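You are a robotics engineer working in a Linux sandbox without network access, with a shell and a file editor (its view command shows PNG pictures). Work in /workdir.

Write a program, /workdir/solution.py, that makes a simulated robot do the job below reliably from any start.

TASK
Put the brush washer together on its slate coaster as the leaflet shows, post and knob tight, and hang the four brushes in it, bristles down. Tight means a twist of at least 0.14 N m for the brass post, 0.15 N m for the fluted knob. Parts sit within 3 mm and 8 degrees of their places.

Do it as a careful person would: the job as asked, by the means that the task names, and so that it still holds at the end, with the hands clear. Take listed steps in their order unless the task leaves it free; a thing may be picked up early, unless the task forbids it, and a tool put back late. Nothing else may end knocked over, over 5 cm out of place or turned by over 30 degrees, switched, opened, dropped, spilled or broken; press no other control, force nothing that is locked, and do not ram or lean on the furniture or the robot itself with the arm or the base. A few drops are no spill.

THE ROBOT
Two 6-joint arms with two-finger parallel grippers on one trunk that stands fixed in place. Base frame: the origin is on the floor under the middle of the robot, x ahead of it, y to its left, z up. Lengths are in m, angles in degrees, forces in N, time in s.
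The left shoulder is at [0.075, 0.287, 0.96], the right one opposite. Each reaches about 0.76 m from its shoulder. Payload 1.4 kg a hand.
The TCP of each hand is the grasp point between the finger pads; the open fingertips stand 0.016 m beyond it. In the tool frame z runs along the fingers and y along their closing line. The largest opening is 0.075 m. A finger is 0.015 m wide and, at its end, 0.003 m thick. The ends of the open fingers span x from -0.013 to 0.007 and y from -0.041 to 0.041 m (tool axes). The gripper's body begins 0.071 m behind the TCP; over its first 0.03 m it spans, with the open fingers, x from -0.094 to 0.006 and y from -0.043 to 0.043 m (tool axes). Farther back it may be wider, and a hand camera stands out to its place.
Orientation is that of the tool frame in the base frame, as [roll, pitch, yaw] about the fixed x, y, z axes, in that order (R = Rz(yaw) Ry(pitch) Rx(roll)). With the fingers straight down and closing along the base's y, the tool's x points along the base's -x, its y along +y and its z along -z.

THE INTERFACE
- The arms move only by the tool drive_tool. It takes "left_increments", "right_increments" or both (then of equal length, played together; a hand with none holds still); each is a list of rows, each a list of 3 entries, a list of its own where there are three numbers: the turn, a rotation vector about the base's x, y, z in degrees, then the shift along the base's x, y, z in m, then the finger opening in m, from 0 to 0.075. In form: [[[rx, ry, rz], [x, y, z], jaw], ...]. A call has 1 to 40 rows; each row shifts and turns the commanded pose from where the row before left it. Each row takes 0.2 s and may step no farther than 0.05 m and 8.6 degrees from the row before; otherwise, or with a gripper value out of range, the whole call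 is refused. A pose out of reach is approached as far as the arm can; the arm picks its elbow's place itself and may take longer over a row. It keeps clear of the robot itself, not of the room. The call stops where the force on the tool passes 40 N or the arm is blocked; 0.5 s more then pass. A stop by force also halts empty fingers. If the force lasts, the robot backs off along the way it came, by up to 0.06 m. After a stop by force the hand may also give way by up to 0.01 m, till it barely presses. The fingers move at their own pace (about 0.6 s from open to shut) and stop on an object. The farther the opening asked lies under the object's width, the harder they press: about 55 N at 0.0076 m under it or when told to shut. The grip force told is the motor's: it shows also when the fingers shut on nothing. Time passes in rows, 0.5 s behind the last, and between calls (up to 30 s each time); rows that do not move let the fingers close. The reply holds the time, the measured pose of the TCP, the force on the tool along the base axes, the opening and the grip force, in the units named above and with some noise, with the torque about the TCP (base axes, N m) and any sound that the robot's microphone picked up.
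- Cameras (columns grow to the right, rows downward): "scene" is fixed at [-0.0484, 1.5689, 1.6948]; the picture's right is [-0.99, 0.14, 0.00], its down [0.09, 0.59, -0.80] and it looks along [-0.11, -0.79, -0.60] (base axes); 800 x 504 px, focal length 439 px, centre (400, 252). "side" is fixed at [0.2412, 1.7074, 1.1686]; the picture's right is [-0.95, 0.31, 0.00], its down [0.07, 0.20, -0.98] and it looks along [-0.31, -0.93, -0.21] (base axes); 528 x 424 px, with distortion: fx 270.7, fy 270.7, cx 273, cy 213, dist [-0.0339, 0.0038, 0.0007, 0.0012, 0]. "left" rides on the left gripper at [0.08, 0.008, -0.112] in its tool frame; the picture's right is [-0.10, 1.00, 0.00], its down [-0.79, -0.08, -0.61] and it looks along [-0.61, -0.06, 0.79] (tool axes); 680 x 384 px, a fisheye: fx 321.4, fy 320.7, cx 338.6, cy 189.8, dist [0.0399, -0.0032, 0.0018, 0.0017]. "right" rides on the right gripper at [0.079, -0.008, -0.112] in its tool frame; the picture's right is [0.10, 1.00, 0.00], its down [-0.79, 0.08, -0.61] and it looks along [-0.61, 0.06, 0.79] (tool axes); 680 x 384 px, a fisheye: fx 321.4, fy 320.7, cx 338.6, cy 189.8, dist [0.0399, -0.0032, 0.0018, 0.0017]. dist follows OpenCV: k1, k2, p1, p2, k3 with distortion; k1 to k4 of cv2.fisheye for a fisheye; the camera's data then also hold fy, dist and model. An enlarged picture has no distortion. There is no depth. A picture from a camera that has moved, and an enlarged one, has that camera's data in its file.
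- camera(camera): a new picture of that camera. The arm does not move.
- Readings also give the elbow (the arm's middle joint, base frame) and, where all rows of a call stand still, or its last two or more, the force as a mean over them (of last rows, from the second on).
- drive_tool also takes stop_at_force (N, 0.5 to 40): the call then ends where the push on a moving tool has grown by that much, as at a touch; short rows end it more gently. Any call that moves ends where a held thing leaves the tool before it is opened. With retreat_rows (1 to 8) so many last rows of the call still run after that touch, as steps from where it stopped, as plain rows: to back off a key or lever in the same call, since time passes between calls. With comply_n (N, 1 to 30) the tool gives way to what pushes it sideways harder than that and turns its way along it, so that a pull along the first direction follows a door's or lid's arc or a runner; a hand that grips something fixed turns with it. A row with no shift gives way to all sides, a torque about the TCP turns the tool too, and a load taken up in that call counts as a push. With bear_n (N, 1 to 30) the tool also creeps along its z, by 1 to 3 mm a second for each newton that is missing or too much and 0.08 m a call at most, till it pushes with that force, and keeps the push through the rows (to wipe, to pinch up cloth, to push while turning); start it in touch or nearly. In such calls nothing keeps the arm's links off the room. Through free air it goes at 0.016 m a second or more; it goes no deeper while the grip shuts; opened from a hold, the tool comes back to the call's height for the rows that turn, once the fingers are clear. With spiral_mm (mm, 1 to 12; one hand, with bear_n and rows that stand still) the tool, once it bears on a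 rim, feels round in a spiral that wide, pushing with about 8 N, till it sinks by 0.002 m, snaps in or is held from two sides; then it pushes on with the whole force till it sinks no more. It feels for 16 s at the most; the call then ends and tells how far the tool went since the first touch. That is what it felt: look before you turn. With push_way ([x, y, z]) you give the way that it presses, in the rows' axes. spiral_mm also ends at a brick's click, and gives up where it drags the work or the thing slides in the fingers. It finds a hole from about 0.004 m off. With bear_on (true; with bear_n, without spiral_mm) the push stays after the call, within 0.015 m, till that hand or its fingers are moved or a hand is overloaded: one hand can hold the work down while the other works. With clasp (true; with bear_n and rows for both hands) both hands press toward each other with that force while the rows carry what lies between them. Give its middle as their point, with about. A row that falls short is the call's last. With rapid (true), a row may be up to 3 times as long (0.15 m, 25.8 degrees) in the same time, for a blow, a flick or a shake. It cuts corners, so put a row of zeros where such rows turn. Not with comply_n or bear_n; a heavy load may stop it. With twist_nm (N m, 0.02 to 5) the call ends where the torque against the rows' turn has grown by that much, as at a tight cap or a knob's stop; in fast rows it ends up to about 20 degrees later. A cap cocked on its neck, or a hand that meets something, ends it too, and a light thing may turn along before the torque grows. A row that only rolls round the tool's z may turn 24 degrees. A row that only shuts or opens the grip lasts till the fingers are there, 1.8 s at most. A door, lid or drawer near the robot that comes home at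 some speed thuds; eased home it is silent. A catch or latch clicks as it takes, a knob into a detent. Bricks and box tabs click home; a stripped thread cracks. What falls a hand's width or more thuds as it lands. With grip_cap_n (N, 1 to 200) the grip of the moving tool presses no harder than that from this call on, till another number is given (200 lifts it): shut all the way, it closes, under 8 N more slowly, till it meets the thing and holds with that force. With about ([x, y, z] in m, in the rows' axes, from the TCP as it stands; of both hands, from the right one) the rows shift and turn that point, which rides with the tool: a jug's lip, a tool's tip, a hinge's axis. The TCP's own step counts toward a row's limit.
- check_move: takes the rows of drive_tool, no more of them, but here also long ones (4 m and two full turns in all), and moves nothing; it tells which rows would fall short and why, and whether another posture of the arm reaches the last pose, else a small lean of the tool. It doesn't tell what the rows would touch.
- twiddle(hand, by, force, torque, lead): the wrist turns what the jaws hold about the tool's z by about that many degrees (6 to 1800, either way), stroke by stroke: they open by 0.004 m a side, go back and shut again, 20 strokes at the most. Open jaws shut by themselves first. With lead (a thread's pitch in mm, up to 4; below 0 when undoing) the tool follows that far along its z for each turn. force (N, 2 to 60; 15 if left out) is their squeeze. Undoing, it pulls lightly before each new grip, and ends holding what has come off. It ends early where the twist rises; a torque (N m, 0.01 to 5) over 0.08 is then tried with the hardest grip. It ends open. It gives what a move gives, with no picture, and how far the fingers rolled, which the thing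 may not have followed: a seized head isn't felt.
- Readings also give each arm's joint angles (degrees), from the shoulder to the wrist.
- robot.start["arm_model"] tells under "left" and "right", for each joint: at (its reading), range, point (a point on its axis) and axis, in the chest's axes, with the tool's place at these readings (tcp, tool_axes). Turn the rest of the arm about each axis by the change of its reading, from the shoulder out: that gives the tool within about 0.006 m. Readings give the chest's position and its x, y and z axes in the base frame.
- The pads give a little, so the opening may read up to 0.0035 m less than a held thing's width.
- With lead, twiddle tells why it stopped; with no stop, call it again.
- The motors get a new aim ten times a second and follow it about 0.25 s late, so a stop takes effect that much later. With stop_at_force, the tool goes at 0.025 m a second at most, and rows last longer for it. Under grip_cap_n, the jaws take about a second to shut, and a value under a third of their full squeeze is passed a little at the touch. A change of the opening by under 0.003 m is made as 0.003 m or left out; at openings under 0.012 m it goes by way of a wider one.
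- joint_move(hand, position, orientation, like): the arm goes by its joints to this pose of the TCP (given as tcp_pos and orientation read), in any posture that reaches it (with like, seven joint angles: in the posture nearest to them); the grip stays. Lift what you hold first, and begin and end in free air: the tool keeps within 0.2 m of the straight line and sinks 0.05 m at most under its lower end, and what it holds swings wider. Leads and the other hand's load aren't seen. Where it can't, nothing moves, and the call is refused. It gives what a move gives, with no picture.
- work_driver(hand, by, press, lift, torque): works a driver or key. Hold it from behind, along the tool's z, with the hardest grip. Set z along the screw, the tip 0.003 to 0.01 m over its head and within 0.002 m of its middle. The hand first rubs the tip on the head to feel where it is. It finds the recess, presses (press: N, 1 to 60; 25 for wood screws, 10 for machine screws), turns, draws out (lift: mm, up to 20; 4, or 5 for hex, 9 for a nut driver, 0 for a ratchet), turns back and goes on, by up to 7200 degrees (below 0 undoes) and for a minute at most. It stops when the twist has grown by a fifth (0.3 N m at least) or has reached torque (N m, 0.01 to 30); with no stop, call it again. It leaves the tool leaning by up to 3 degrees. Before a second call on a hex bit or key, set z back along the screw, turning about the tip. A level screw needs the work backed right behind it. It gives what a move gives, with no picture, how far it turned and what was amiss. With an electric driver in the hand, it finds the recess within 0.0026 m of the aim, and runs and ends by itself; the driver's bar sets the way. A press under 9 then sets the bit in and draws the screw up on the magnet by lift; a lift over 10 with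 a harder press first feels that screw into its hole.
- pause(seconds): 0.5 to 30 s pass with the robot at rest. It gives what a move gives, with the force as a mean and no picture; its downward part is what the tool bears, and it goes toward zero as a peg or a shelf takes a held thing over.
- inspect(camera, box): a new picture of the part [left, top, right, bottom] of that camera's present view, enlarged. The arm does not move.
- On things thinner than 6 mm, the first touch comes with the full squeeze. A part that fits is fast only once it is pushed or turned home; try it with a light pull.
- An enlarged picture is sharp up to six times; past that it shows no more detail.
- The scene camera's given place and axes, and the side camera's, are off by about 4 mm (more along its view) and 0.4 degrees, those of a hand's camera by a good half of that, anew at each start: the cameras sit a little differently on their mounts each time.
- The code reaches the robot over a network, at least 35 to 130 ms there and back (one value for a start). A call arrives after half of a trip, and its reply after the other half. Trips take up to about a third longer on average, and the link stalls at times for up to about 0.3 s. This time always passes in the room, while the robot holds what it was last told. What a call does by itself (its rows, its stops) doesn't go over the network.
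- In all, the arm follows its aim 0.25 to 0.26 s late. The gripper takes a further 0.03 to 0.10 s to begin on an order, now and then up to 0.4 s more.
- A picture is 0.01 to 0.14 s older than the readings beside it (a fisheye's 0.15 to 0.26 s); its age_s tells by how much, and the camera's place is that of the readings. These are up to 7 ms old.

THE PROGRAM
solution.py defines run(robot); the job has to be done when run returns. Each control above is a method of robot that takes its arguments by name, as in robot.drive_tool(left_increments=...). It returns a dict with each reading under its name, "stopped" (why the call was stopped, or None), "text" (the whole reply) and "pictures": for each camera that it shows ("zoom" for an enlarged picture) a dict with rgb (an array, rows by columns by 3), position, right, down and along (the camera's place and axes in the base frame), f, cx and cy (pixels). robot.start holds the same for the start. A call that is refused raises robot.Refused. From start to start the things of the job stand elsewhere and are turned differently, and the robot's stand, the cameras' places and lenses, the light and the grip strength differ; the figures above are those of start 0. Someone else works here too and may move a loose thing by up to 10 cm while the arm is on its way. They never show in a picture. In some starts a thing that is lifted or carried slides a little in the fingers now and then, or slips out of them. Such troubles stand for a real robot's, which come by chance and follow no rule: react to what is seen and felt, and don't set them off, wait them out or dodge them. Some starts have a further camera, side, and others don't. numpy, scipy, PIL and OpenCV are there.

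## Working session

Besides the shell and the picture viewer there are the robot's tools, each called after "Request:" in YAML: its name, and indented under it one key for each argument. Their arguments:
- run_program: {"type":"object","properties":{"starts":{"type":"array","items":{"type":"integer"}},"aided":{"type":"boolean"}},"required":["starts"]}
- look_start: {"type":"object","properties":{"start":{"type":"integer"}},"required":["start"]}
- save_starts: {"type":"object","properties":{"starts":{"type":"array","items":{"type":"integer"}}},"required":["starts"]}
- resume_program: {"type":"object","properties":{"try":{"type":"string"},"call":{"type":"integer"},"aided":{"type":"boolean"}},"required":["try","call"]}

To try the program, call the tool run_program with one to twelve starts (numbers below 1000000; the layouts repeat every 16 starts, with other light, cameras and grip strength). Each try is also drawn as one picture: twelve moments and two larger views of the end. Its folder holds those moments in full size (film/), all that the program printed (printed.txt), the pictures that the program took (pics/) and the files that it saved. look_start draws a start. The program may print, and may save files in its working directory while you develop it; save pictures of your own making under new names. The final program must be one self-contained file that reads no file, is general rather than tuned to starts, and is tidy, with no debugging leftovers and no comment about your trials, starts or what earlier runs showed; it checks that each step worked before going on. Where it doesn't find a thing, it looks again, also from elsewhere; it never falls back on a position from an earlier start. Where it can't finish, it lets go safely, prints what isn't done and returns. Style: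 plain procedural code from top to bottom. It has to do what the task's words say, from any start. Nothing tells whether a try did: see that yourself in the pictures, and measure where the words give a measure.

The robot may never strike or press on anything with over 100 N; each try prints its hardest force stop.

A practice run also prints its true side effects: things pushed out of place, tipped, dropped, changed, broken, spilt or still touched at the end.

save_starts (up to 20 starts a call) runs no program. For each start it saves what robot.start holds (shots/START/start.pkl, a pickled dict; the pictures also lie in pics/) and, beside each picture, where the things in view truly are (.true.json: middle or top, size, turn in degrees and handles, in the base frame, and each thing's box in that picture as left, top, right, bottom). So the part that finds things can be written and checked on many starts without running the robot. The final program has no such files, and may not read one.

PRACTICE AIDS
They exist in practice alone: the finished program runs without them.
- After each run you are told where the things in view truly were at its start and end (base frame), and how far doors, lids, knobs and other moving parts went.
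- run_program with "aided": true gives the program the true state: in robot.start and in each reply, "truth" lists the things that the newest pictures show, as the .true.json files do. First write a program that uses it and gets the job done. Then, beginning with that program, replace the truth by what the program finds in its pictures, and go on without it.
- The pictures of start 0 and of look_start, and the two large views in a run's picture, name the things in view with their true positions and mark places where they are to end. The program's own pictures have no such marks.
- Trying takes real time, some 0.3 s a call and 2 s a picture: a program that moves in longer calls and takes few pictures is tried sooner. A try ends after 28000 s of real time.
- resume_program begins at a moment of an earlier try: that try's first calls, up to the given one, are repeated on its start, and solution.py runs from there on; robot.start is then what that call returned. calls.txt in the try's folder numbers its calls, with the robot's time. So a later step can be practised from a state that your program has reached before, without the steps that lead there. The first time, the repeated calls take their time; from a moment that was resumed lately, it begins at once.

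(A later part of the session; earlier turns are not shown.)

```bash
cd /workdir && cat src/0*.py src/10_geometry.py src/20_filter.py src/30_shapes.py
```

```text
"""Puts the brush washer together on its coaster and hangs the four brushes in it.

The hand cameras measure every part by fitting its outline.  One Kalman filter holds the poses of the
parts together with the errors of both arms and cameras, so each picture also calibrates the robot.
Lengths are in metres and angles in degrees, but for the part drawings, which are in millimetres.
"""
import itertools

import cv2
import numpy as np
from scipy.spatial import ConvexHull

MM = 0.001
TABLE = 0.74
UP = np.array([0.0, 0.0, 1.0])
SIDE = {"left": 1, "right": -1}
OTHER = {"left": "right", "right": "left"}
S = {}


class Trouble(Exception):
    """A step could not be done."""


# ---------------------------------------------------------------- geometry

def vec(*values):
    return np.array(values, float)


def norm(v):
    return float(np.linalg.norm(v))


def unit(v):
    return np.asarray(v) / (norm(v) + 1e-12)


def skew(v):
    return np.array([[0, -v[2], v[1]], [v[2], 0, -v[0]], [-v[1], v[0], 0]])


def rot(v):
    return cv2.Rodrigues(np.asarray(v, float))[0]


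def rotvec(R):
    v = vec(R[2, 1] - R[1, 2], R[0, 2] - R[2, 0], R[1, 0] - R[0, 1]) / 2
    if np.trace(R) < 0:
        return cv2.Rodrigues(np.ascontiguousarray(R))[0].ravel()
    return unit(v) * np.arctan2(norm(v), (np.trace(R) - 1) / 2) if norm(v) > 1e-6 else v


def rx(a):
    return rot([np.radians(a), 0, 0])


def ry(a):
    return rot([0, np.radians(a), 0])


def rz(a):
    return rot([0, 0, np.radians(a)])


def frame(R=np.eye(3), p=(0, 0, 0)):
    T = np.eye(4)
    T[:3, :3], T[:3, 3] = R, p
    return T


def shift(x=0.0, y=0.0, z=0.0):
    return frame(p=(x, y, z))


def inv(T):
    return frame(T[:3, :3].T, -T[:3, :3].T @ T[:3, 3])


def apply(T, points):
    return np.asarray(points) @ T[:3, :3].T + T[:3, 3]


def expo(y):
    return frame(rot(y[:3]), y[3:])


def logo(T):
    return np.append(rotvec(T[:3, :3]), T[:3, 3])


def adjoint(T):
    A = np.zeros((6, 6))
    A[:3, :3] = A[3:, 3:] = T[:3, :3]
    A[3:, :3] = skew(T[:3, 3]) @ T[:3, :3]
    return A


def turn_about(point, R):
    return frame(R, point - R @ point)


def swing(a, b):
    """The shortest turn that takes direction a to direction b."""
    axis = np.cross(a, b)
    return rot(unit(axis) * np.arctan2(norm(axis), np.dot(a, b)))


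def angle(a, b):
    return float(np.degrees(np.arctan2(norm(np.cross(a, b)), np.dot(a, b))))


def heading(v):
    return float(np.degrees(np.arctan2(v[1], v[0])))


def wrap(a, period=360):
    return (a + period / 2) % period - period / 2


def between(A, B, t):
    R = rot(t * rotvec(B[:3, :3] @ A[:3, :3].T)) @ A[:3, :3]
    return frame(R, A[:3, 3] + t * (B[:3, 3] - A[:3, 3]))


def spread(degrees, millimetres):
    """Standard deviations of a pose, from one number or three for its turn and for its place."""
    return np.append(np.radians(degrees) * np.ones(3), np.asarray(millimetres) * MM * np.ones(3))


# ---------------------------------------------------------------- the arm

DOWN = np.diag([-1.0, 1.0, -1.0])
LOW = vec(-148, -88, 2, -88, 2, -118)
HIGH = vec(173, 118, 175, 88, 178, 118)
UPPER_ARM, FOREARM, WRIST_DROP, HAND = 0.264, vec(0.245, 0, 0.06), 0.074, vec(0.044, 0, 0.1663)
FOREARM_RISE = heading(FOREARM[[0, 2]])


def arm_base(hand):
    return vec(0.06, 0.3 * SIDE[hand], 0.96)


def azimuth(hand, point):
    return heading(point - arm_base(hand))


def attitude(yaw, tilt):
    """Fingers down, then tipped forward by tilt and turned to point along yaw."""
    return rz(yaw) @ ry(-tilt) @ DOWN


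def chain(hand, q):
    """A point and the axis of each joint, and the pose of the tool."""
    side = SIDE[hand]
    R1 = rz(-side * q[0])
    R2, R3, R4 = R1 @ ry(q[1]), R1 @ ry(q[1] + q[2] - 90), R1 @ ry(q[1] + q[2] + q[3] - 180)
    R5 = R4 @ rx(side * (q[4] - 90))
    R6 = R5 @ rz(side * q[5]) @ DOWN
    shoulder = arm_base(hand) + 0.02 * R1[:, 0]
    elbow = shoulder + UPPER_ARM * R2[:, 2]
    wrist = elbow + R3 @ FOREARM
    centre = wrist - WRIST_DROP * R4[:, 2]
    points = np.array([arm_base(hand), shoulder, elbow, wrist, centre, centre])
    axes = np.array([-side * UP, R1[:, 1], R1[:, 1], R1[:, 1], side * R4[:, 0], side * R5[:, 2]])
    return points, axes, frame(R6, centre + R6 @ HAND)


def joints(hand, T):
    """The joint angles for a pose of the tool; out of reach, those of the stretched arm."""
    side = SIDE[hand]
    centre = apply(T, -HAND) - arm_base(hand)
    back = rz(-heading(centre))
    M = back @ T[:3, :3] @ DOWN
    pitch, lean, roll = np.degrees([np.arctan2(M[0, 2], M[2, 2]), np.arcsin(np.clip(-M[1, 2], -1, 1)),
                                    np.arctan2(M[1, 0], M[1, 1])])
    wrist = back @ centre + WRIST_DROP * ry(pitch)[:, 2] - vec(0.02, 0, 0)
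    fore = norm(FOREARM)
    bend = np.arccos(np.clip((wrist @ wrist - UPPER_ARM ** 2 - fore ** 2) / (2 * UPPER_ARM * fore), -1, 1))
    q2 = np.degrees(np.arctan2(wrist[0], wrist[2])
                    - np.arctan2(fore * np.sin(bend), UPPER_ARM + fore * np.cos(bend)))
    q3 = np.degrees(bend) + FOREARM_RISE
    return vec(-side * heading(centre), q2, q3, pitch + 180 - q2 - q3, 90 + side * lean, side * roll)


def slack(hand, T):
    """How many degrees the arm keeps from its joint limits and from awkward postures at this pose."""
    q = joints(hand, T)
    return min((q - LOW).min(), (HIGH - q).min(), q[2] - FOREARM_RISE - 14, 162 - q[2], 72 - abs(q[4] - 90),
               q[1] + 45)


def weight_torques(points, axes, T):
    """Roughly what each joint bears of the arm's weight, in N m."""
    centres = np.array([(points[1] + points[2]) / 2, (points[2] + points[3]) / 2, points[3], points[4],
                        apply(T, vec(-0.039, 0, -0.086))])
    masses = vec(1.47, 0.98, 0.46, 0.35, 0.7)
    torques = np.zeros(6)
    for j in range(1, 6):
        lever = masses[j - 1:] @ (centres[j - 1:] - points[j])
        torques[j] = 9.81 * (lever[0] * axes[j][1] - lever[1] * axes[j][0])
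    return torques


# ---------------------------------------------------------------- what is known of arms and things

OFFSET, PLAY, SAG, GAIN, BASE, FLANGE = (slice(i, i + 6) for i in range(0, 36, 6))
PLAY_SPREAD = np.radians([0.17, 0.1, 0.1, 0.15, 0.25, 0.25])
ARM_SPREAD = np.concatenate([np.radians([0.8, 0.7, 0.8, 2.5, 2.2, 2.0]), PLAY_SPREAD,
                             np.radians([0, 0.08, 0.25, 0.6, 0.8, 0]), np.radians(np.full(6, 0.35)),
                             spread([0.4, 1.0, 0.4], [10, 8, 5]), spread(0.8, 2)])
MID_POSTURE, MID_TORQUE = vec(0, 30, 90, 50, 90, 0), vec(0, 9, 5.4, 0.5, 0, 0)
THINGS = {}


def new_states(sigma):
    n = len(S["x"])
    S["x"] = np.append(S["x"], np.zeros(len(sigma)))
    S["P"] = np.pad(S["P"], (0, len(sigma)))
    S["P"][n:, n:] = np.diag(sigma ** 2)
    return slice(n, n + len(sigma))


def true_tool(hand, read):
    """Where the tool truly is when it reads so, and how that depends on the arm's states."""
    x = S["x"][S[hand]["states"]]
    q = joints(hand, read)
    points, axes, nominal = chain(hand, q)
    load, bend = weight_torques(points, axes, nominal) - MID_TORQUE, np.radians(q - MID_POSTURE)
    points, axes, T = chain(hand, q + np.degrees(x[OFFSET] + x[PLAY] + x[SAG] * load + x[GAIN] * bend))
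    base = frame(p=arm_base(hand))
    mounting = base @ expo(x[BASE]) @ inv(base)
    T = mounting @ T @ inv(nominal) @ read @ expo(x[FLANGE])
    screws = adjoint(mounting) @ np.hstack([axes, np.cross(points, axes)]).T
    return T, np.hstack([screws, screws, screws * load, screws * bend, adjoint(base), adjoint(T)])


def reading_for(hand, T):
    """What the tool reads when it truly is at T."""
    read = T
    for _ in range(4):
        read = read @ inv(true_tool(hand, read)[0]) @ T
    return read


def pose_and_slopes(name):
    J = np.zeros((6, len(S["x"])))
    if name is None:
        return np.eye(4), J
    if name in SIDE:
        T, J[:, S[name]["states"]] = true_tool(name, S[name]["read"])
        return T, J
    thing = THINGS[name]
    T, J = pose_and_slopes(thing["on"])
    T = T @ thing["at"] @ expo(S["x"][thing["states"]])
    J[:, thing["states"]] += adjoint(T)
    return T, J


def pose(name):
    return pose_and_slopes(name)[0]


def put(name, on, at, sigma):
    """Forgets where a thing was and takes it to sit at a pose on another (None: the room)."""
    if name not in THINGS:
        THINGS[name] = {"states": new_states(sigma)}
    k = THINGS[name]["states"]
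    THINGS[name].update(on=on, at=at)
    S["x"][k] = S["P"][k, :] = S["P"][:, k] = 0
    S["P"][k, k] = np.diag(sigma ** 2)


def attach(name, on):
    """From now on the thing moves with another; what is known of its pose is kept."""
    (T, J), (carrier, carrier_slopes) = pose_and_slopes(name), pose_and_slopes(on)
    k = THINGS[name]["states"]
    F = np.eye(len(S["x"]))
    F[k] = adjoint(inv(T)) @ (J - carrier_slopes)
    S["P"] = F @ S["P"] @ F.T
    S["x"][k] = 0
    THINGS[name].update(on=on, at=inv(carrier) @ T)


def loosen(name, sigma, about=None):
    """Allows for the thing having moved, by sigma in its own axes or in those of the pose about."""
    k = THINGS[name]["states"]
    A = np.eye(6) if about is None else adjoint(inv(pose(name)) @ about)
    S["P"][k, k] += (A * sigma ** 2) @ A.T


def relative(names, viewer):
    """The poses of things in a viewer's frame and their slopes, each in the thing's own axes."""
    V, viewer_slopes = pose_and_slopes(viewer)
    both = [pose_and_slopes(name) for name in names]
    return [inv(V) @ T for T, _ in both], np.vstack([adjoint(inv(T)) @ (J - viewer_slopes) for T, J in both])


def fuse(names, viewer, measured, floor, left):
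    """Takes in relative poses that were fitted under the filter's own prior, widened by floor."""
    before = S["x"].copy()
    for _ in range(3):
        expected, G = relative(names, viewer)
        prior = G @ S["P"] @ G.T + floor
        gain = np.linalg.solve(prior, G @ S["P"]).T
        miss = np.concatenate([logo(inv(a) @ b) for a, b in zip(expected, measured)])
        S["x"] = before + gain @ (miss + G @ (S["x"] - before))
    P = S["P"] - gain @ (prior - left) @ gain.T
    S["P"] = (P + P.T) / 2


def note_reading(hand, read):
    """A joint that moves may take up its play anew, and the model holds less well far from where it was."""
    arm = S[hand]
    moved = abs(joints(hand, read) - joints(hand, arm["read"]))
    kept = np.exp(-np.maximum(moved - 0.05, 0) / 1.5 - moved.max() / 15)
    k = np.arange(len(S["x"]))[arm["states"]]
    play = k[PLAY]
    S["x"][play] *= kept
    S["P"][play, :] *= kept[:, None]
    S["P"][:, play] *= kept
    S["P"][play, play] += PLAY_SPREAD ** 2 * (1 - kept ** 2)
    S["P"][k, k] += (ARM_SPREAD * 0.03) ** 2 * min(moved.max() / 60, 1)
    arm["read"] = read


# ---------------------------------------------------------------- drawings of the parts (mm)

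def turned(profile, tubes, x=0, y=0, smooth=()):
    """A turned part: the corners (radius, height) of its profile, and tubes (inner, outer, foot, top) as its body."""
    return {"circles": [(x, y, r, z) for i, (r, z) in enumerate(profile) if i not in smooth],
            "cones": [(x, y, *a, *b) for a, b in zip(profile, profile[1:]) if b[1] > a[1]],
            "tubes": [(x, y, *tube) for tube in tubes], "lines": []}


def joined(*shapes):
    return {key: [item for shape in shapes for item in shape.get(key, [])]
            for key in ("circles", "cones", "tubes", "lines")}


def stud(foot, top):
    return turned([(3.88, foot), (3.85, top - 11), (3.75, top - 1.65), (3, top)],
                  [(0, 3.9, foot, top - 1.6), (0, 3, foot, top)])


def hexagon(radius, foot, top):
    corners = [(radius * np.cos(a), radius * np.sin(a)) for a in np.radians(np.arange(7) * 60)]
    return {"lines": [((*a, top), (*b, top)) for a, b in zip(corners, corners[1:])]
            + [((*a, foot), (*b, foot)) for a, b in zip(corners, corners[1:])]
            + [((*a, foot), (*a, top)) for a in corners[:6]], "tubes": [(0, 0, 0, radius * 0.93, foot, top)]}


RINGS = [(28, 0), (0, 28), (-28, 0), (0, -28)]
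SHAPES = {
    "coaster": turned([(68, 1), (68, 16), (66, 23), (49, 23), (47, 16)],
                      [(0, 68, 0, 16), (49, 66, 0, 23)]),
    "pot": joined(turned([(46, 1.8), (46, 56), (42.9, 56), (42.9, 4)], [(43, 46, 0, 56), (0, 46, 0, 4)]), stud(4, 55)),
    "sieve": turned([(40.5, 0), (40.5, 9), (9, 9), (9, 40), (4.5, 40)], [(0, 40.5, 0, 9), (4.5, 9, 0, 40)]),
    "post": joined(hexagon(8.97, 0, 52), stud(52, 85)),
    "block": {"circles": [(0, 0, 11, 24)], "cones": [], "lines": [], "tubes": [(0, 0, 11, 25, 0, 24)]},
    "holder": joined(turned([(11, 0), (11, 22), (4.5, 22)], [(4.5, 11, 0, 22)], smooth=[0]),
                     *[turned([(10.5, 0), (10.5, 10), (6, 10)], [(5.5, 10.5, 0, 10)], x, y) for x, y in RINGS],
                     {"tubes": [(x * 0.52, y * 0.52, 0, 5, 0, 9) for x, y in RINGS]}),
    "knob": turned([(13, 0), (13, 13), (12, 17)], [(0, 13, 0, 13), (0, 12, 0, 17)]),
    "brush": turned([(0.5, 0), (3.65, 12), (3.8, 22.5), (4.55, 53), (4.55, 76), (6.4, 76), (6.4, 115), (4, 166)],
                    [(0, 3.7, 12, 53), (0, 4.55, 53, 76), (0, 6.4, 76, 115), (0, 5, 115, 140), (0, 4, 140, 170)],
                    smooth=[0, 1, 6, 7]),
}
FINGER_CORNERS = np.array([[5.3, 2.7, 15.8], [5.7, 7.5, -12], [5.7, 20, -42], [4.7, 0.2, 15.9], [-6.7, 0.1, 15.1],
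                           [-25.1, 0.4, -7.7], [-53.6, 2.7, -38]])
FINGER_EDGES = [(0, 1), (1, 2), (3, 4), (4, 5), (5, 6), (0, 3)]
FINGER_BLOCKS = [[(x, y, z) for z, back, thick in levels for x in (6.8, back) for y in (-0.7, thick)]
                 for levels in (((17, -7.5, 3.6), (-12, -31, 8.5)), ((-12, -31, 8.5), (-42, -61, 22)),
                                ((-42, -61, 22), (-72, -96, 26)))]
BODY_BLOCKS = [list(itertools.product((-95, 7), (-45, 45), (-84, -58))),
               list(itertools.product((-76, -12), (-32, 32), (-200, -84)))]
FINGER_FACES = [np.unique(ConvexHull(block).equations.round(6), axis=0) for block in FINGER_BLOCKS]
BODY_FACES = [np.unique(ConvexHull(block).equations.round(6), axis=0) for block in BODY_BLOCKS]


def kind(name):
    return name.split()[0]


def shape_of(name):
    if kind(name) == "fingers":
        half = S[THINGS[name]["on"]]["width"] / MM / 2
        return joined({"lines": [tuple((FINGER_CORNERS[i] + [0, half, 0]) * [1, side, 1] for i in edge)
                                 for side in (1, -1) for edge in FINGER_EDGES]})
    return SHAPES[kind(name)]


def outline(shape, eye, step):
    """Points and tangents along the edges of a shape and along its sides as seen from eye."""
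    points, tangents, lines = [], [], list(shape["lines"])
    for x, y, r, z in shape["circles"]:
        a = np.linspace(0, 2 * np.pi, int(max(8, 2 * np.pi * r / step)), endpoint=False)
        points.append(np.stack([x + r * np.cos(a), y + r * np.sin(a), z + 0 * a], 1))
        tangents.append(np.stack([-np.sin(a), np.cos(a), 0 * a], 1))
    for x, y, r0, z0, r1, z1 in shape["cones"]:
        cosine = (r0 + (r1 - r0) / (z1 - z0) * (eye[2] - z0)) / (np.hypot(eye[0] - x, eye[1] - y) + 1e-9)
        if abs(cosine) < 1:
            for a in np.arctan2(eye[1] - y, eye[0] - x) + np.arccos(cosine) * vec(-1, 1):
                lines.append([(x + r * np.cos(a), y + r * np.sin(a), z) for r, z in ((r0, z0), (r1, z1))])
    for a, b in lines:
        way = np.subtract(b, a)
        count = int(max(1, norm(way) / step))
        points.append(a + np.outer((np.arange(count) + 0.5) / count, way))
        tangents.append(np.tile(unit(way), (count, 1)))
    return np.concatenate(points), np.concatenate(tangents)


def behind_tubes(tubes, points, eye, shrink):
    ray = eye - points
    rise = np.where(abs(ray[:, 2]) < 1e-9, 1e-9, ray[:, 2])
    flat = ray[:, 0] ** 2 + ray[:, 1] ** 2 + 1e-9
    hidden = np.zeros(len(points), bool)
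    for x, y, inner, outer, foot, top in tubes:
        ends = (foot + shrink - points[:, 2]) / rise, (top - shrink - points[:, 2]) / rise
        px, py = points[:, 0] - x, points[:, 1] - y
        nearest = -(px * ray[:, 0] + py * ray[:, 1]) / flat
        miss = (px * px + py * py) / flat - nearest ** 2
        half = np.sqrt(np.maximum((outer - shrink) ** 2 / flat - miss, 0))
        enter = np.maximum(np.maximum(np.minimum(*ends), 0), nearest - half)
        leave = np.minimum(np.minimum(np.maximum(*ends), 1), nearest + half)
        half = np.sqrt(np.maximum((inner + shrink) ** 2 / flat - miss, 0)) if inner else -1
        hidden |= (leave > enter) & ((enter < nearest - half) | (leave > nearest + half))
    return hidden


def behind_block(faces, points, eye):
    height, slope = points @ faces[:, :3].T + faces[:, 3], (eye - points) @ faces[:, :3].T + 1e-12
    enter = np.where(slope < 0, -height / slope, 0).max(1)
    leave = np.where(slope > 0, -height / slope, 1).min(1)
    return np.minimum(leave, 1) > np.maximum(enter, 0)


def behind_hand(points, eye, width):
    """Which points a hand hides; all in its tool frame, in mm."""
    hidden = np.zeros(len(points), bool)
    for faces in BODY_FACES:
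        hidden |= behind_block(faces, points, eye)
    for side, faces in itertools.product((1, -1), FINGER_FACES):
        hidden |= behind_block(faces, *(v * [1, side, 1] - [0, width / 2, 0] for v in (points, eye)))
    return hidden


def visible_outline(name, scene, step):
    """The part of a thing's outline that nothing hides; scene holds all poses in the camera's frame."""
    Z, shape = scene[name], shape_of(name)
    eye = inv(Z)[:3, 3] / MM
    points, tangents = outline(shape, eye, step)
    if kind(name) == "fingers":
        inner = abs(points[:, 1]) < abs(points[:, 1]).min() + 3
        shown = ~inner | (points[:, 2] > 15.5) | ((points[:, 1] - eye[1]) * np.sign(points[:, 1]) > 3)
        return points[shown] * MM, tangents[shown]
    shown = ~behind_tubes(shape["tubes"], points, eye, 0.35)
    points, tangents = points[shown], tangents[shown]
    for other, Y in scene.items():
        if other != name and len(points):
            local = apply(inv(Y) @ Z, points * MM) / MM, inv(Y)[:3, 3] / MM
            if kind(other) == "fingers":
                shown = ~behind_hand(*local, S[THINGS[other]["on"]]["width"] / MM)
            else:
                shown = ~behind_tubes(shape_of(other)["tubes"], *local, 0.2)
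            points, tangents = points[shown], tangents[shown]
    return points * MM, tangentscat: 'src/0*.py': No such file or directory
```

```bash
cd /workdir && cat src/40_vision.py src/45_clearance.py src/50_motion.py
```

```text
# ---------------------------------------------------------------- measuring in pictures

def pixels(pic, points):
    """Where points of the camera's frame fall in its picture."""
    if pic.get("model") == "fisheye":
        r = np.hypot(points[..., 0], points[..., 1]) + 1e-12
        t, k = np.arctan2(r, points[..., 2]), pic["dist"]
        scale = t * np.polyval([k[3], k[2], k[1], k[0], 1], t * t) / r
    else:
        scale = 1 / np.maximum(points[..., 2], 1e-3)
    return np.stack([pic["cx"] - 0.5 + pic["f"] * scale * points[..., 0],
                     pic["cy"] - 0.5 + pic.get("fy", pic["f"]) * scale * points[..., 1]], -1)


def inside(pic, u, border=4):
    return ((u > border) & (u < vec(*pic["rgb"].shape[1::-1]) - 1 - border)).all(-1)


def sample(image, u, how=cv2.INTER_LINEAR):
    u = u.astype(np.float32)
    return cv2.remap(image, u[..., 0], u[..., 1], how)


def prepared(pic):
    """Adds the picture's log brightness, its grain, and a field that tells which way its edges run."""
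    pic = dict(pic)
    pic["log"] = cv2.GaussianBlur(np.log(pic["rgb"].astype(np.float32) + 20), (0, 0), 0.9)
    gx, gy = cv2.Sobel(pic["log"], -1, 1, 0) / 8, cv2.Sobel(pic["log"], -1, 0, 1) / 8
    xx, xy, yy = (gx * gx).sum(2), (gx * gy).sum(2), (gy * gy).sum(2)
    pic["grain"] = max(0.004, float(np.sqrt(np.median(xx + yy))))
    pic["field"] = np.dstack([xx - yy, 2 * xy]) / (xx + yy + (3 * pic["grain"]) ** 2)[..., None]
    return pic


def projected(pic, Z, points, tangents):
    """Pixels and normals of the outline points in the picture, and their slopes by the thing's pose."""
    seen = apply(Z, points)
    u = pixels(pic, seen)
    keep = inside(pic, u) & (seen[:, 2] > 0.01)
    seen, u, points, tangents = seen[keep], u[keep], points[keep], tangents[keep]
    D = np.stack([(pixels(pic, seen + 1e-5 * Z[:3, i]) - u) / 1e-5 for i in range(3)], -1)
    along = np.einsum("nij,nj->ni", D, tangents)
    normals = along[:, ::-1] * [-1, 1] / (np.linalg.norm(along, axis=1, keepdims=True) + 1e-9)
    return u, normals, np.concatenate([np.cross(points[:, None], D), D], -1)


def edge_votes(field, u, normals):
    v = sample(field, u)
    return v[..., 0] * (normals[:, 0] ** 2 - normals[:, 1] ** 2) + v[..., 1] * 2 * normals[:, 0] * normals[:, 1]


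def nearest_edges(pic, u, normals, reach):
    """How far along each normal the likeliest edge lies, and how far it can be trusted."""
    steps = np.arange(-np.ceil(reach) - 2, np.ceil(reach) + 2.01, 0.5)
    along = normals[:, ::-1] * [1, -1]
    strips = [sample(pic["log"], (u + side * along)[:, None] + steps[:, None] * normals[:, None], cv2.INTER_CUBIC)
              for side in (-1.5, 0, 1.5)]
    profile = sum(strips) / 3
    slope, steps = np.linalg.norm(profile[:, 2:] - profile[:, :-2], axis=2), steps[2:-2]
    a, b, c = slope[:, :-2], slope[:, 1:-1], slope[:, 2:]
    merit = ((b >= a) & (b > c)) * b / (b + 6 * pic["grain"]) * np.exp(-(steps / reach) ** 2)
    pick = np.arange(len(u)), merit.argmax(1)
    a, b, c = a[pick], b[pick], c[pick]
    trust = (merit[pick] > 0) * b ** 4 / (b ** 4 + (1.8 * pic["grain"]) ** 4)
    return (steps[pick[1]] + 0.25 * (a - c) / np.minimum(a - 2 * b + c, -1e-9)) * (trust > 0), trust


def rough_fit(pic, u, normals, slopes, prior):
    """Searches the few ways in which the outline may lie far off; gives the step and what stays open."""
    values, vectors = np.linalg.eigh(prior)
    root = vectors * np.sqrt(np.maximum(values, 0))
    _, size, ways = np.linalg.svd(np.einsum("ni,nij->nj", normals, slopes) @ root / np.sqrt(len(u)), False)
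    count = min(3, int((size > 1.2).sum()))
    if count == 0:
        return np.zeros(6), 0.0
    few = slice(None, None, len(u) // 250 + 1)
    ways, step = root @ ways[:count].T, max(1.0, (np.prod(7 * size[:count]) / 12000) ** (1 / count))
    best, span = np.zeros(count), 3.5 * size[:count]
    for _ in range(2):
        axes = [np.arange(-np.ceil(s / step), np.ceil(s / step) + 1) * step / k for s, k in zip(span, size)]
        grid = best + np.stack(np.meshgrid(*axes), -1).reshape(-1, count)
        moved = u[few] + np.einsum("nij,gj->gni", slopes[few] @ ways, grid)
        votes = edge_votes(cv2.GaussianBlur(pic["field"], (0, 0), 0.9 * step), moved, normals[few]).mean(1)
        best = grid[(votes * np.exp(-0.02 * (grid ** 2).sum(1))).argmax()]
        span, step = np.full(count, 2 * step), max(1.0, step / 2.5)
    return ways @ best, step + (size[count] if count < len(size) else 0)


def fit(pic, names, scene, prior):
    """Fits the outlines of things together; gives their poses, what doubt is left, and how well each matches."""
    scene, start = dict(scene), [scene[name] for name in names]
    blocks = [slice(6 * i, 6 * i + 6) for i in range(len(names))]
    y, doubt, reach = np.zeros(len(prior)), prior, 0.0
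    zoom = pic["f"] / 321

    def place():
        for name, Z, k in zip(names, start, blocks):
            scene[name] = Z @ expo(y[k])

    def outline_in_picture(name):
        step = norm(scene[name][:3, 3]) / MM / pic["f"] * (2 + 0.6 * zoom)
        return visible_outline(name, scene, step)

    for name, k in zip(names, blocks):
        u, normals, slopes = projected(pic, scene[name], *outline_in_picture(name))
        if len(u) > 15:
            step, vague = rough_fit(pic, u, normals, slopes, doubt[k, k])
            A = np.einsum("ni,nij->nj", normals, slopes) / np.sqrt(len(u)) / 2
            gain = doubt[:, k] @ np.linalg.inv(np.eye(6) + A.T @ A @ doubt[k, k]) @ A.T @ A
            y = y + doubt[:, k] @ np.linalg.solve(doubt[k, k], step)
            doubt, reach = doubt - gain @ doubt[k], max(reach, vague)
            place()
    last = 1.2 + 0.15 * zoom
    first = min(12, last + 1 + 1.5 * reach)
    for turn, reach in enumerate(np.append(np.geomspace(first, last, 7), [last, last])):
        if turn % 4 == 0:
            outlines = [outline_in_picture(name) for name in names]
        rows, match = [], {}
        for name, k, line in zip(names, blocks, outlines):
            u, normals, slopes = projected(pic, scene[name], *line)
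            off, trust = nearest_edges(pic, u, normals, reach) if len(u) else (np.zeros(0), np.zeros(0))
            A = np.zeros((len(u), len(y)))
            A[:, k] = np.einsum("ni,nij->nj", normals, slopes)
            rows.append((A, off, trust))
            good = trust * (abs(off) < 0.6 * last)
            match[name] = (float(good.sum() / max(len(u), 1)), len(u))
            pic.setdefault("dev", {})[name] = (u, good)  # dev
        A, off, trust = (np.concatenate(column) for column in zip(*rows))
        step = np.zeros(len(y))
        for _ in range(4):
            weight = trust / (1 + ((off - A @ step) / (0.35 * reach)) ** 2) / (0.6 + 0.15 * zoom) ** 2
            H = A.T @ (A * weight[:, None])
            doubt = prior @ np.linalg.inv(np.eye(len(y)) + H @ prior)
            step = doubt @ (A.T @ (weight * off) + H @ y) - y
        y = y + step
        place()
    return [scene[name] for name in names], doubt, match, float(y @ np.linalg.solve(prior, y))


def scene_from(hand):
    view = inv(pose("camera " + hand))
    return {name: view @ pose(name) for name in THINGS if kind(name) != "camera" and not THINGS[name].get("lost")}


def drawing_error(Z):
    """What a fit may be off by however sharp the picture: a little turn and shift, more along the view."""
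    sight = inv(Z)[:3, 3]
    floor = np.diag(spread(0.06, 0.04) ** 2)
    floor[3:, 3:] += np.outer(sight, sight) * 0.002 ** 2
    return floor


def try_fit(hand, pic, names):
    expected, G = relative(names, "camera " + hand)
    floor = np.zeros((len(G), len(G)))
    for i, Z in enumerate(expected):
        floor[6 * i:6 * i + 6, 6 * i:6 * i + 6] = drawing_error(Z)
    measured, doubt, match, surprise = fit(pic, names, scene_from(hand), G @ S["P"] @ G.T + floor)
    return {"poses": measured, "floor": floor, "doubt": doubt, "match": match, "surprise": surprise}


def measure(hand, pic, names, least=0.45):
    """Updates the filter with those of the things that the picture shows where they may be; gives their names."""
    while names:
        result = try_fit(hand, pic, names)
        match = result["match"]
        show(hand, pic, names, result)  # dev
        worst = min(names, key=lambda name: match[name][0] * (match[name][1] > 25))
        if match[worst][0] >= least and match[worst][1] > 25:
            fuse(names, "camera " + hand, result["poses"], result["floor"], result["doubt"])
            against_truth(names)  # dev
            break
        names = [name for name in names if name != worst]
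    return names


def camera_pose(pic):
    u, _, vt = np.linalg.svd(np.stack([pic["right"], pic["down"], pic["along"]], 1))
    return frame(u @ vt, pic["position"])


def take_picture(hand, points=None):
    """The hand camera's whole view, or an enlarged part of it around some points of the room."""
    if points is None:
        reply = S["robot"].camera(camera=hand)
    else:
        u = pixels(S[hand]["lens"], apply(inv(pose("camera " + hand)), points))
        low, high = np.clip(u.min(0), 0, [680, 384]), np.clip(u.max(0), 0, [680, 384])
        size = int(np.clip((high - low).max() + 14, 114, 380))
        corner = np.clip((low + high - size) / 2, 0, vec(680, 384) - size).astype(int)
        reply = S["robot"].inspect(camera=hand, box=[int(v) for v in (*corner, *(corner + size))])
    pic = reply["pictures"][hand if points is None else "zoom"]
    DEV["truth"] = reply.get("truth")  # dev
    note_reading(hand, camera_pose(pic) @ inv(S[hand]["mount"]))
    return prepared(pic)


def extent(name, margin=0.0):
    """Points that enclose a thing."""
    shape = shape_of(name)
    a = np.radians(np.arange(0, 360, 45))
    points = [(x + (r + margin) * np.cos(t), y + (r + margin) * np.sin(t), z)
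              for x, y, _, r, foot, top in shape["tubes"] for z in (foot - margin, top + margin) for t in a]
    return apply(pose(name), np.array(points) * MM)


def doubt_of(name, viewer):
    """By how much the place of a thing may be off as a viewer sees it (one standard deviation)."""
    G = relative([name], viewer)[1][3:]
    return float(np.sqrt(np.linalg.eigvalsh(G @ S["P"] @ G.T)[-1]))


def look(hand, names, frame_on=None):
    """Measures things in one enlarged picture that is framed on the first of them, or on given points."""
    if frame_on is None:
        frame_on = extent(names[0], 3 + 2 * doubt_of(names[0], "camera " + hand) / MM)
    return measure(hand, take_picture(hand, frame_on), names)


# ---------------------------------------------------------------- keeping clear

def beads(corners, step, radius=0.0):
    """Balls (x, y, z, radius) along a line through corners."""
    points = np.concatenate([np.linspace(a, b, int(norm(np.subtract(b, a)) / step) + 1, endpoint=False)
                             for a, b in zip(corners, corners[1:])] + [corners[-1:]])
    return np.column_stack([points, np.full(len(points), radius)])


FINGER_SIDE = [(6, 24, -66), (6, 24, -50), (6, 13, -29), (6, 7.5, -12), (6, 2.7, 16), (-7, 2.7, 16), (-28, 8, -8),
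               (-45, 13, -27), (-66, 20, -43), (-94, 24, -52), (-94, 24, -66)]
FINGER_BALLS = np.concatenate([beads(FINGER_SIDE, 7), beads([(x, 0, z) for x, _, z in FINGER_SIDE], 7),
                               beads([(-82, 12, -59), (-6, 12, -59)], 13, 12)]) * MM
BODY_BALLS = np.concatenate([
    beads([(x, y, -81) for x, y in ((-83, -33), (-83, 33), (-5, 33), (-5, -33), (-83, -33))], 17, 12),
    beads([(-44, 0, -100), (-44, 0, -172)], 19, 31), beads([(-5, 0, -123), (65, 0, -123)], 15, 9),
    [[-80, 0, -98, 18], [86, 0, -118, 24]]]) * MM
BAR_FRONT, BAR_TOP = 0.143, 0.872


def moved_balls(T, balls):
    return np.column_stack([apply(T, balls[:, :3]), balls[:, 3]])


def hand_balls(T, jaw):
    finger = FINGER_BALLS + [0, jaw / 2, 0, 0]
    return moved_balls(T, np.concatenate([BODY_BALLS, finger, finger * [1, -1, 1, 1]]))


def link_balls(hand, T):
    """The upper arm with its foot, and the forearm with the wrist."""
    points, axes, _ = chain(hand, joints(hand, T))
    bend, motor = (points[2] + points[3]) / 2 + 0.02 * UP, points[4] + 0.065 * SIDE[hand] * axes[4]
    return (beads([points[0] - 0.06 * UP, points[1], points[2]], 0.04, 0.042),
            np.concatenate([beads([points[2], bend, points[3]], 0.04, 0.044),
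                            beads([points[3], motor, points[4]], 0.03, 0.037)]))


def thing_balls(name, T):
    balls = []
    for x, y, _, r, foot, top in shape_of(name)["tubes"]:
        if r > 8:
            a = np.linspace(0, 2 * np.pi, int(r / 2) + 4)
            balls += [np.column_stack([x + r * np.cos(a), y + r * np.sin(a), z + 0 * a, 0 * a]) for z in (foot, top)]
        else:
            balls.append(beads([(x, y, foot), (x, y, top)], 8, r))
    return moved_balls(T, np.concatenate(balls) * MM)


def gap_between(a, b):
    return float((np.linalg.norm(a[:, None, :3] - b[:, :3], axis=2) - a[:, 3:] - b[:, 3]).min())


def gap_to_thing(balls, name, T):
    if np.linalg.norm(balls[:, :3] - T[:3, 3], axis=1).min() > 0.25:
        return 0.1
    p = apply(inv(T), balls[:, :3])
    x, y, inner, outer, foot, top = (np.array(shape_of(name)["tubes"]) * MM).T[:, :, None]
    r = np.hypot(p[:, 0] - x, p[:, 1] - y)
    across = np.maximum(r - outer, np.where(inner > 0.02, inner - r, -1))
    along = np.maximum(foot - p[:, 2], p[:, 2] - top)
    gap = np.hypot(np.maximum(across, 0), np.maximum(along, 0)) + np.minimum(np.maximum(across, along), 0)
    return float((gap - balls[:, 3]).min())


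def parts():
    return [name for name in THINGS if kind(name) not in ("camera", "fingers") and not THINGS[name].get("lost")]


def surroundings(hand, without=(), other_arm=True):
    """What a hand has to keep clear of: the poses of the parts and the balls of the other arm."""
    other = OTHER[hand]
    things = {name: pose(name) for name in parts() if name not in without and name != S[hand]["holds"]}
    arm = np.concatenate([hand_balls(pose(other), 0.075)[::3], moved_balls(pose(other), BODY_BALLS),
                          *link_balls(other, pose(other))])
    return {"things": things, "arm": arm if other_arm else None}


def clearance(hand, T, jaw, room, load=None):
    """The least gap that the hand at T, and a load of balls in its frame, leave to anything."""
    balls, (upper, fore) = hand_balls(T, jaw), link_balls(hand, T)
    body = balls[:len(BODY_BALLS)]
    gaps = [gap_between(body, upper) - 0.005, gap_between(body[-1:], fore)]
    balls = np.concatenate([balls, fore] + ([] if load is None else [moved_balls(T, load)]))
    gaps += [(balls[:, 2] - balls[:, 3]).min() - TABLE,
             (np.maximum(balls[:, 0] - BAR_FRONT, balls[:, 2] - BAR_TOP) - balls[:, 3]).min() - 0.012]
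    gaps += [gap_to_thing(balls, name, at) for name, at in room["things"].items()]
    if room["arm"] is not None:
        gaps.append(gap_between(np.concatenate([body, balls[len(body)::6], fore]), room["arm"]) - 0.02)
    return min(gaps)


def load_of(hand):
    name = S[hand]["holds"]
    return thing_balls(name, inv(pose(hand)) @ pose(name)) if name else None


# ---------------------------------------------------------------- moving

def tool_reading(reply, hand):
    roll, pitch, yaw = reply[hand + "_orientation"]
    return frame(rz(yaw) @ ry(pitch) @ rx(roll), reply[hand + "_tcp_pos"])


def take_reply(reply):
    S["reply"] = reply
    for hand in SIDE:
        note_reading(hand, tool_reading(reply, hand))
        S[hand]["width"] = max(0.0, reply[hand + "_gripper_width"])
    return reply


def rows_through(start, poses, jaw, step, turn):
    rows = []
    for A, B in zip([start] + poses, poses):
        spin, way = np.degrees(rotvec(B[:3, :3] @ A[:3, :3].T)), B[:3, 3] - A[:3, 3]
        count = int(max(1, np.ceil(norm(way) / step), np.ceil(norm(spin) / turn)))
        rows += [[(spin / count).tolist(), (way / count).tolist(), jaw]] * count
    return rows


def drive(hand, poses, jaw=None, rest=0, step=0.04, turn=8.4, **options):
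    """Sends the commanded pose (as it reads) through poses; tells why the arm stopped, if it did."""
    arm = S[hand]
    arm["jaw"] = arm["jaw"] if jaw is None else float(np.clip(jaw, 0, 0.075))
    rows = rows_through(arm["aim"], poses, arm["jaw"], step, turn) + [[[0, 0, 0], [0, 0, 0], arm["jaw"]]] * rest
    arm["aim"] = poses[-1] if poses else arm["aim"]
    for first in range(0, len(rows), 40):
        reply = take_reply(S["robot"].drive_tool(**{hand + "_increments": rows[first:first + 40]}, **options))
        if not reply["text"].startswith("clock"): log("  text", reply["text"].split("clock:")[0])  # dev
        if reply["stopped"]:
            log("  stopped", hand, reply["stopped"], (arm["aim"][:3, 3] - arm["read"][:3, 3]) / MM)  # dev
            arm["aim"] = arm["read"]
            return reply["stopped"]
    return None


def set_jaw(hand, jaw):
    drive(hand, [], jaw, rest=1)


def move(hand, T, jaw=None, step=0.02, **options):
    """Goes straight to a true pose."""
    return drive(hand, [reading_for(hand, T)], jaw, step=step, **options)


def nudge(hand, way, spin=(0, 0, 0), point=None, **options):
    """Shifts the command by way and turns it by spin about a point."""
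    aim = S[hand]["aim"]
    lever = np.zeros(3) if point is None else pose(hand)[:3, 3] - point
    return drive(hand, [frame(rot(spin) @ aim[:3, :3], aim[:3, 3] + way + np.cross(spin, lever))], step=0.008, **options)


def settle(hand, T, within=0.8 * MM, point=(0, 0, 0), tries=5, height=1.0):
    """Makes up for the joints' friction till a point of the tool's frame is where T would have it."""
    for turn in range(tries + 1):
        now = pose(hand)
        way, spin = apply(T, point) - apply(now, point), rotvec(T[:3, :3] @ now[:3, :3].T)
        done = norm(way * [1, 1, 1 / height]) < within and norm(spin) < np.radians(1.2)
        if done or turn == tries or norm(S[hand]["aim"][:3, 3] - S[hand]["read"][:3, 3]) > 0.02:
            return done
        nudge(hand, way, spin * (norm(spin) > np.radians(0.6)), apply(now, point))


def by_joints(hand, stops):
    """Poses along straight lines in joint space through the stops."""
    poses = []
    for A, B in zip(stops, stops[1:]):
        a, b = joints(hand, A), joints(hand, B)
        count = int(max(norm(B[:3, 3] - A[:3, 3]) / 0.028, abs(b - a).max() / 6.5,
                        np.degrees(norm(rotvec(B[:3, :3] @ A[:3, :3].T))) / 7)) + 1
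        poses += [chain(hand, a + (b - a) * (i + 1) / count)[2] for i in range(count)]
    return poses


def raised(hand, T, height):
    """The pose at least so high, and drawn in as far as the arm's reach needs."""
    for back in np.arange(0, 0.2, 0.015):
        way = max(0, height - T[2, 3]) * UP - back * rz(azimuth(hand, T[:3, 3]))[:, 0]
        if slack(hand, shift(*way) @ T) > 2:
            return shift(*way) @ T
    return T


def route(hand, goal, jaw, margin=0.02):
    """The lowest way to the goal that keeps clear of everything, or failing that the clearest one."""
    start, room, load = pose(hand), surroundings(hand), load_of(hand)
    ends = [(T, clearance(hand, T, jaw, room, load)) for T in (start, goal)]
    low = min(start[2, 3], goal[2, 3])
    ways = [[]] + [[raised(hand, start, z), raised(hand, goal, z)] for z in np.arange(low + 0.02, 1.1, 0.025)]
    ways += [[raised(hand, start, z), frame(attitude(azimuth(hand, T[:3, 3]), 30), arm_base(hand) + vec(0, 0, z - 0.96)
                                            + 0.36 * rz(azimuth(hand, T[:3, 3]))[:, 0]), raised(hand, goal, z)]
             for z in (0.98, 1.06) for T in (start, goal)]
    best = -1, None
    for way in ways:
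        poses, worst = by_joints(hand, [start] + way + [goal]), 1
        for T in poses:
            wanted = min([margin] + [gap - 0.002 + 0.15 * norm(T[:3, 3] - end[:3, 3]) for end, gap in ends])
            worst = min(worst, clearance(hand, T, jaw, room, load) - wanted)
            if worst < best[0]:
                break
        if worst >= 0:
            return poses
        best = max(best, (worst, poses), key=lambda item: item[0])
    log("  no clear route", best[0])  # dev
    if best[0] < -0.6 * margin:
        raise Trouble("no clear way for the %s arm" % hand)
    return best[1]


def park_pose(hand):
    return frame(attitude(45 * SIDE[hand], 20), vec(0.3, 0.53 * SIDE[hand], 1.0))


def travel(hand, goal, jaw=None):
    """Takes the hand to a true pose through free air; the other arm first makes way if need be."""
    other = OTHER[hand]
    width = S[hand]["width"] if jaw is None else max(jaw, S[hand]["width"])
    arm_only = dict(surroundings(hand), things={})
    if not S[other]["holds"] and any(
            clearance(hand, T, width, arm_only) < min(0.03, clearance(hand, T, width, dict(arm_only, arm=None)))
            for T in by_joints(hand, [pose(hand), goal])[::-2]):
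        drive(other, [reading_for(other, T) for T in route(other, park_pose(other), S[other]["width"])], step=0.05)
    return drive(hand, [reading_for(hand, T) for T in route(hand, goal, width)], jaw, rest=1, step=0.05)


def begin(robot):
    S.clear()
    THINGS.clear()
    S.update(robot=robot, x=np.zeros(0), P=np.zeros((0, 0)))
    for hand, side in SIDE.items():
        read, pic = tool_reading(robot.start, hand), robot.start["pictures"][hand]
        S[hand] = {"states": new_states(ARM_SPREAD), "read": read, "aim": read, "jaw": 0.075, "holds": None,
                   "lens": {key: value for key, value in pic.items() if key != "rgb"},
                   "mount": inv(read) @ camera_pose(pic)}
        along = unit([-0.609, -0.0597 * side, 0.791])
        down = unit(np.cross(along, [-0.0975 * side, 0.9952, 0]))
        mount = frame(np.stack([np.cross(down, along), down, along], 1), [0.0795, 0.0077 * side, -0.1121])
        put("camera " + hand, hand, mount, spread(0.2, [1.5, 1.5, 3.2]))
        put("fingers " + hand, hand, np.eye(4), np.zeros(6))
    take_reply(robot.start)
```

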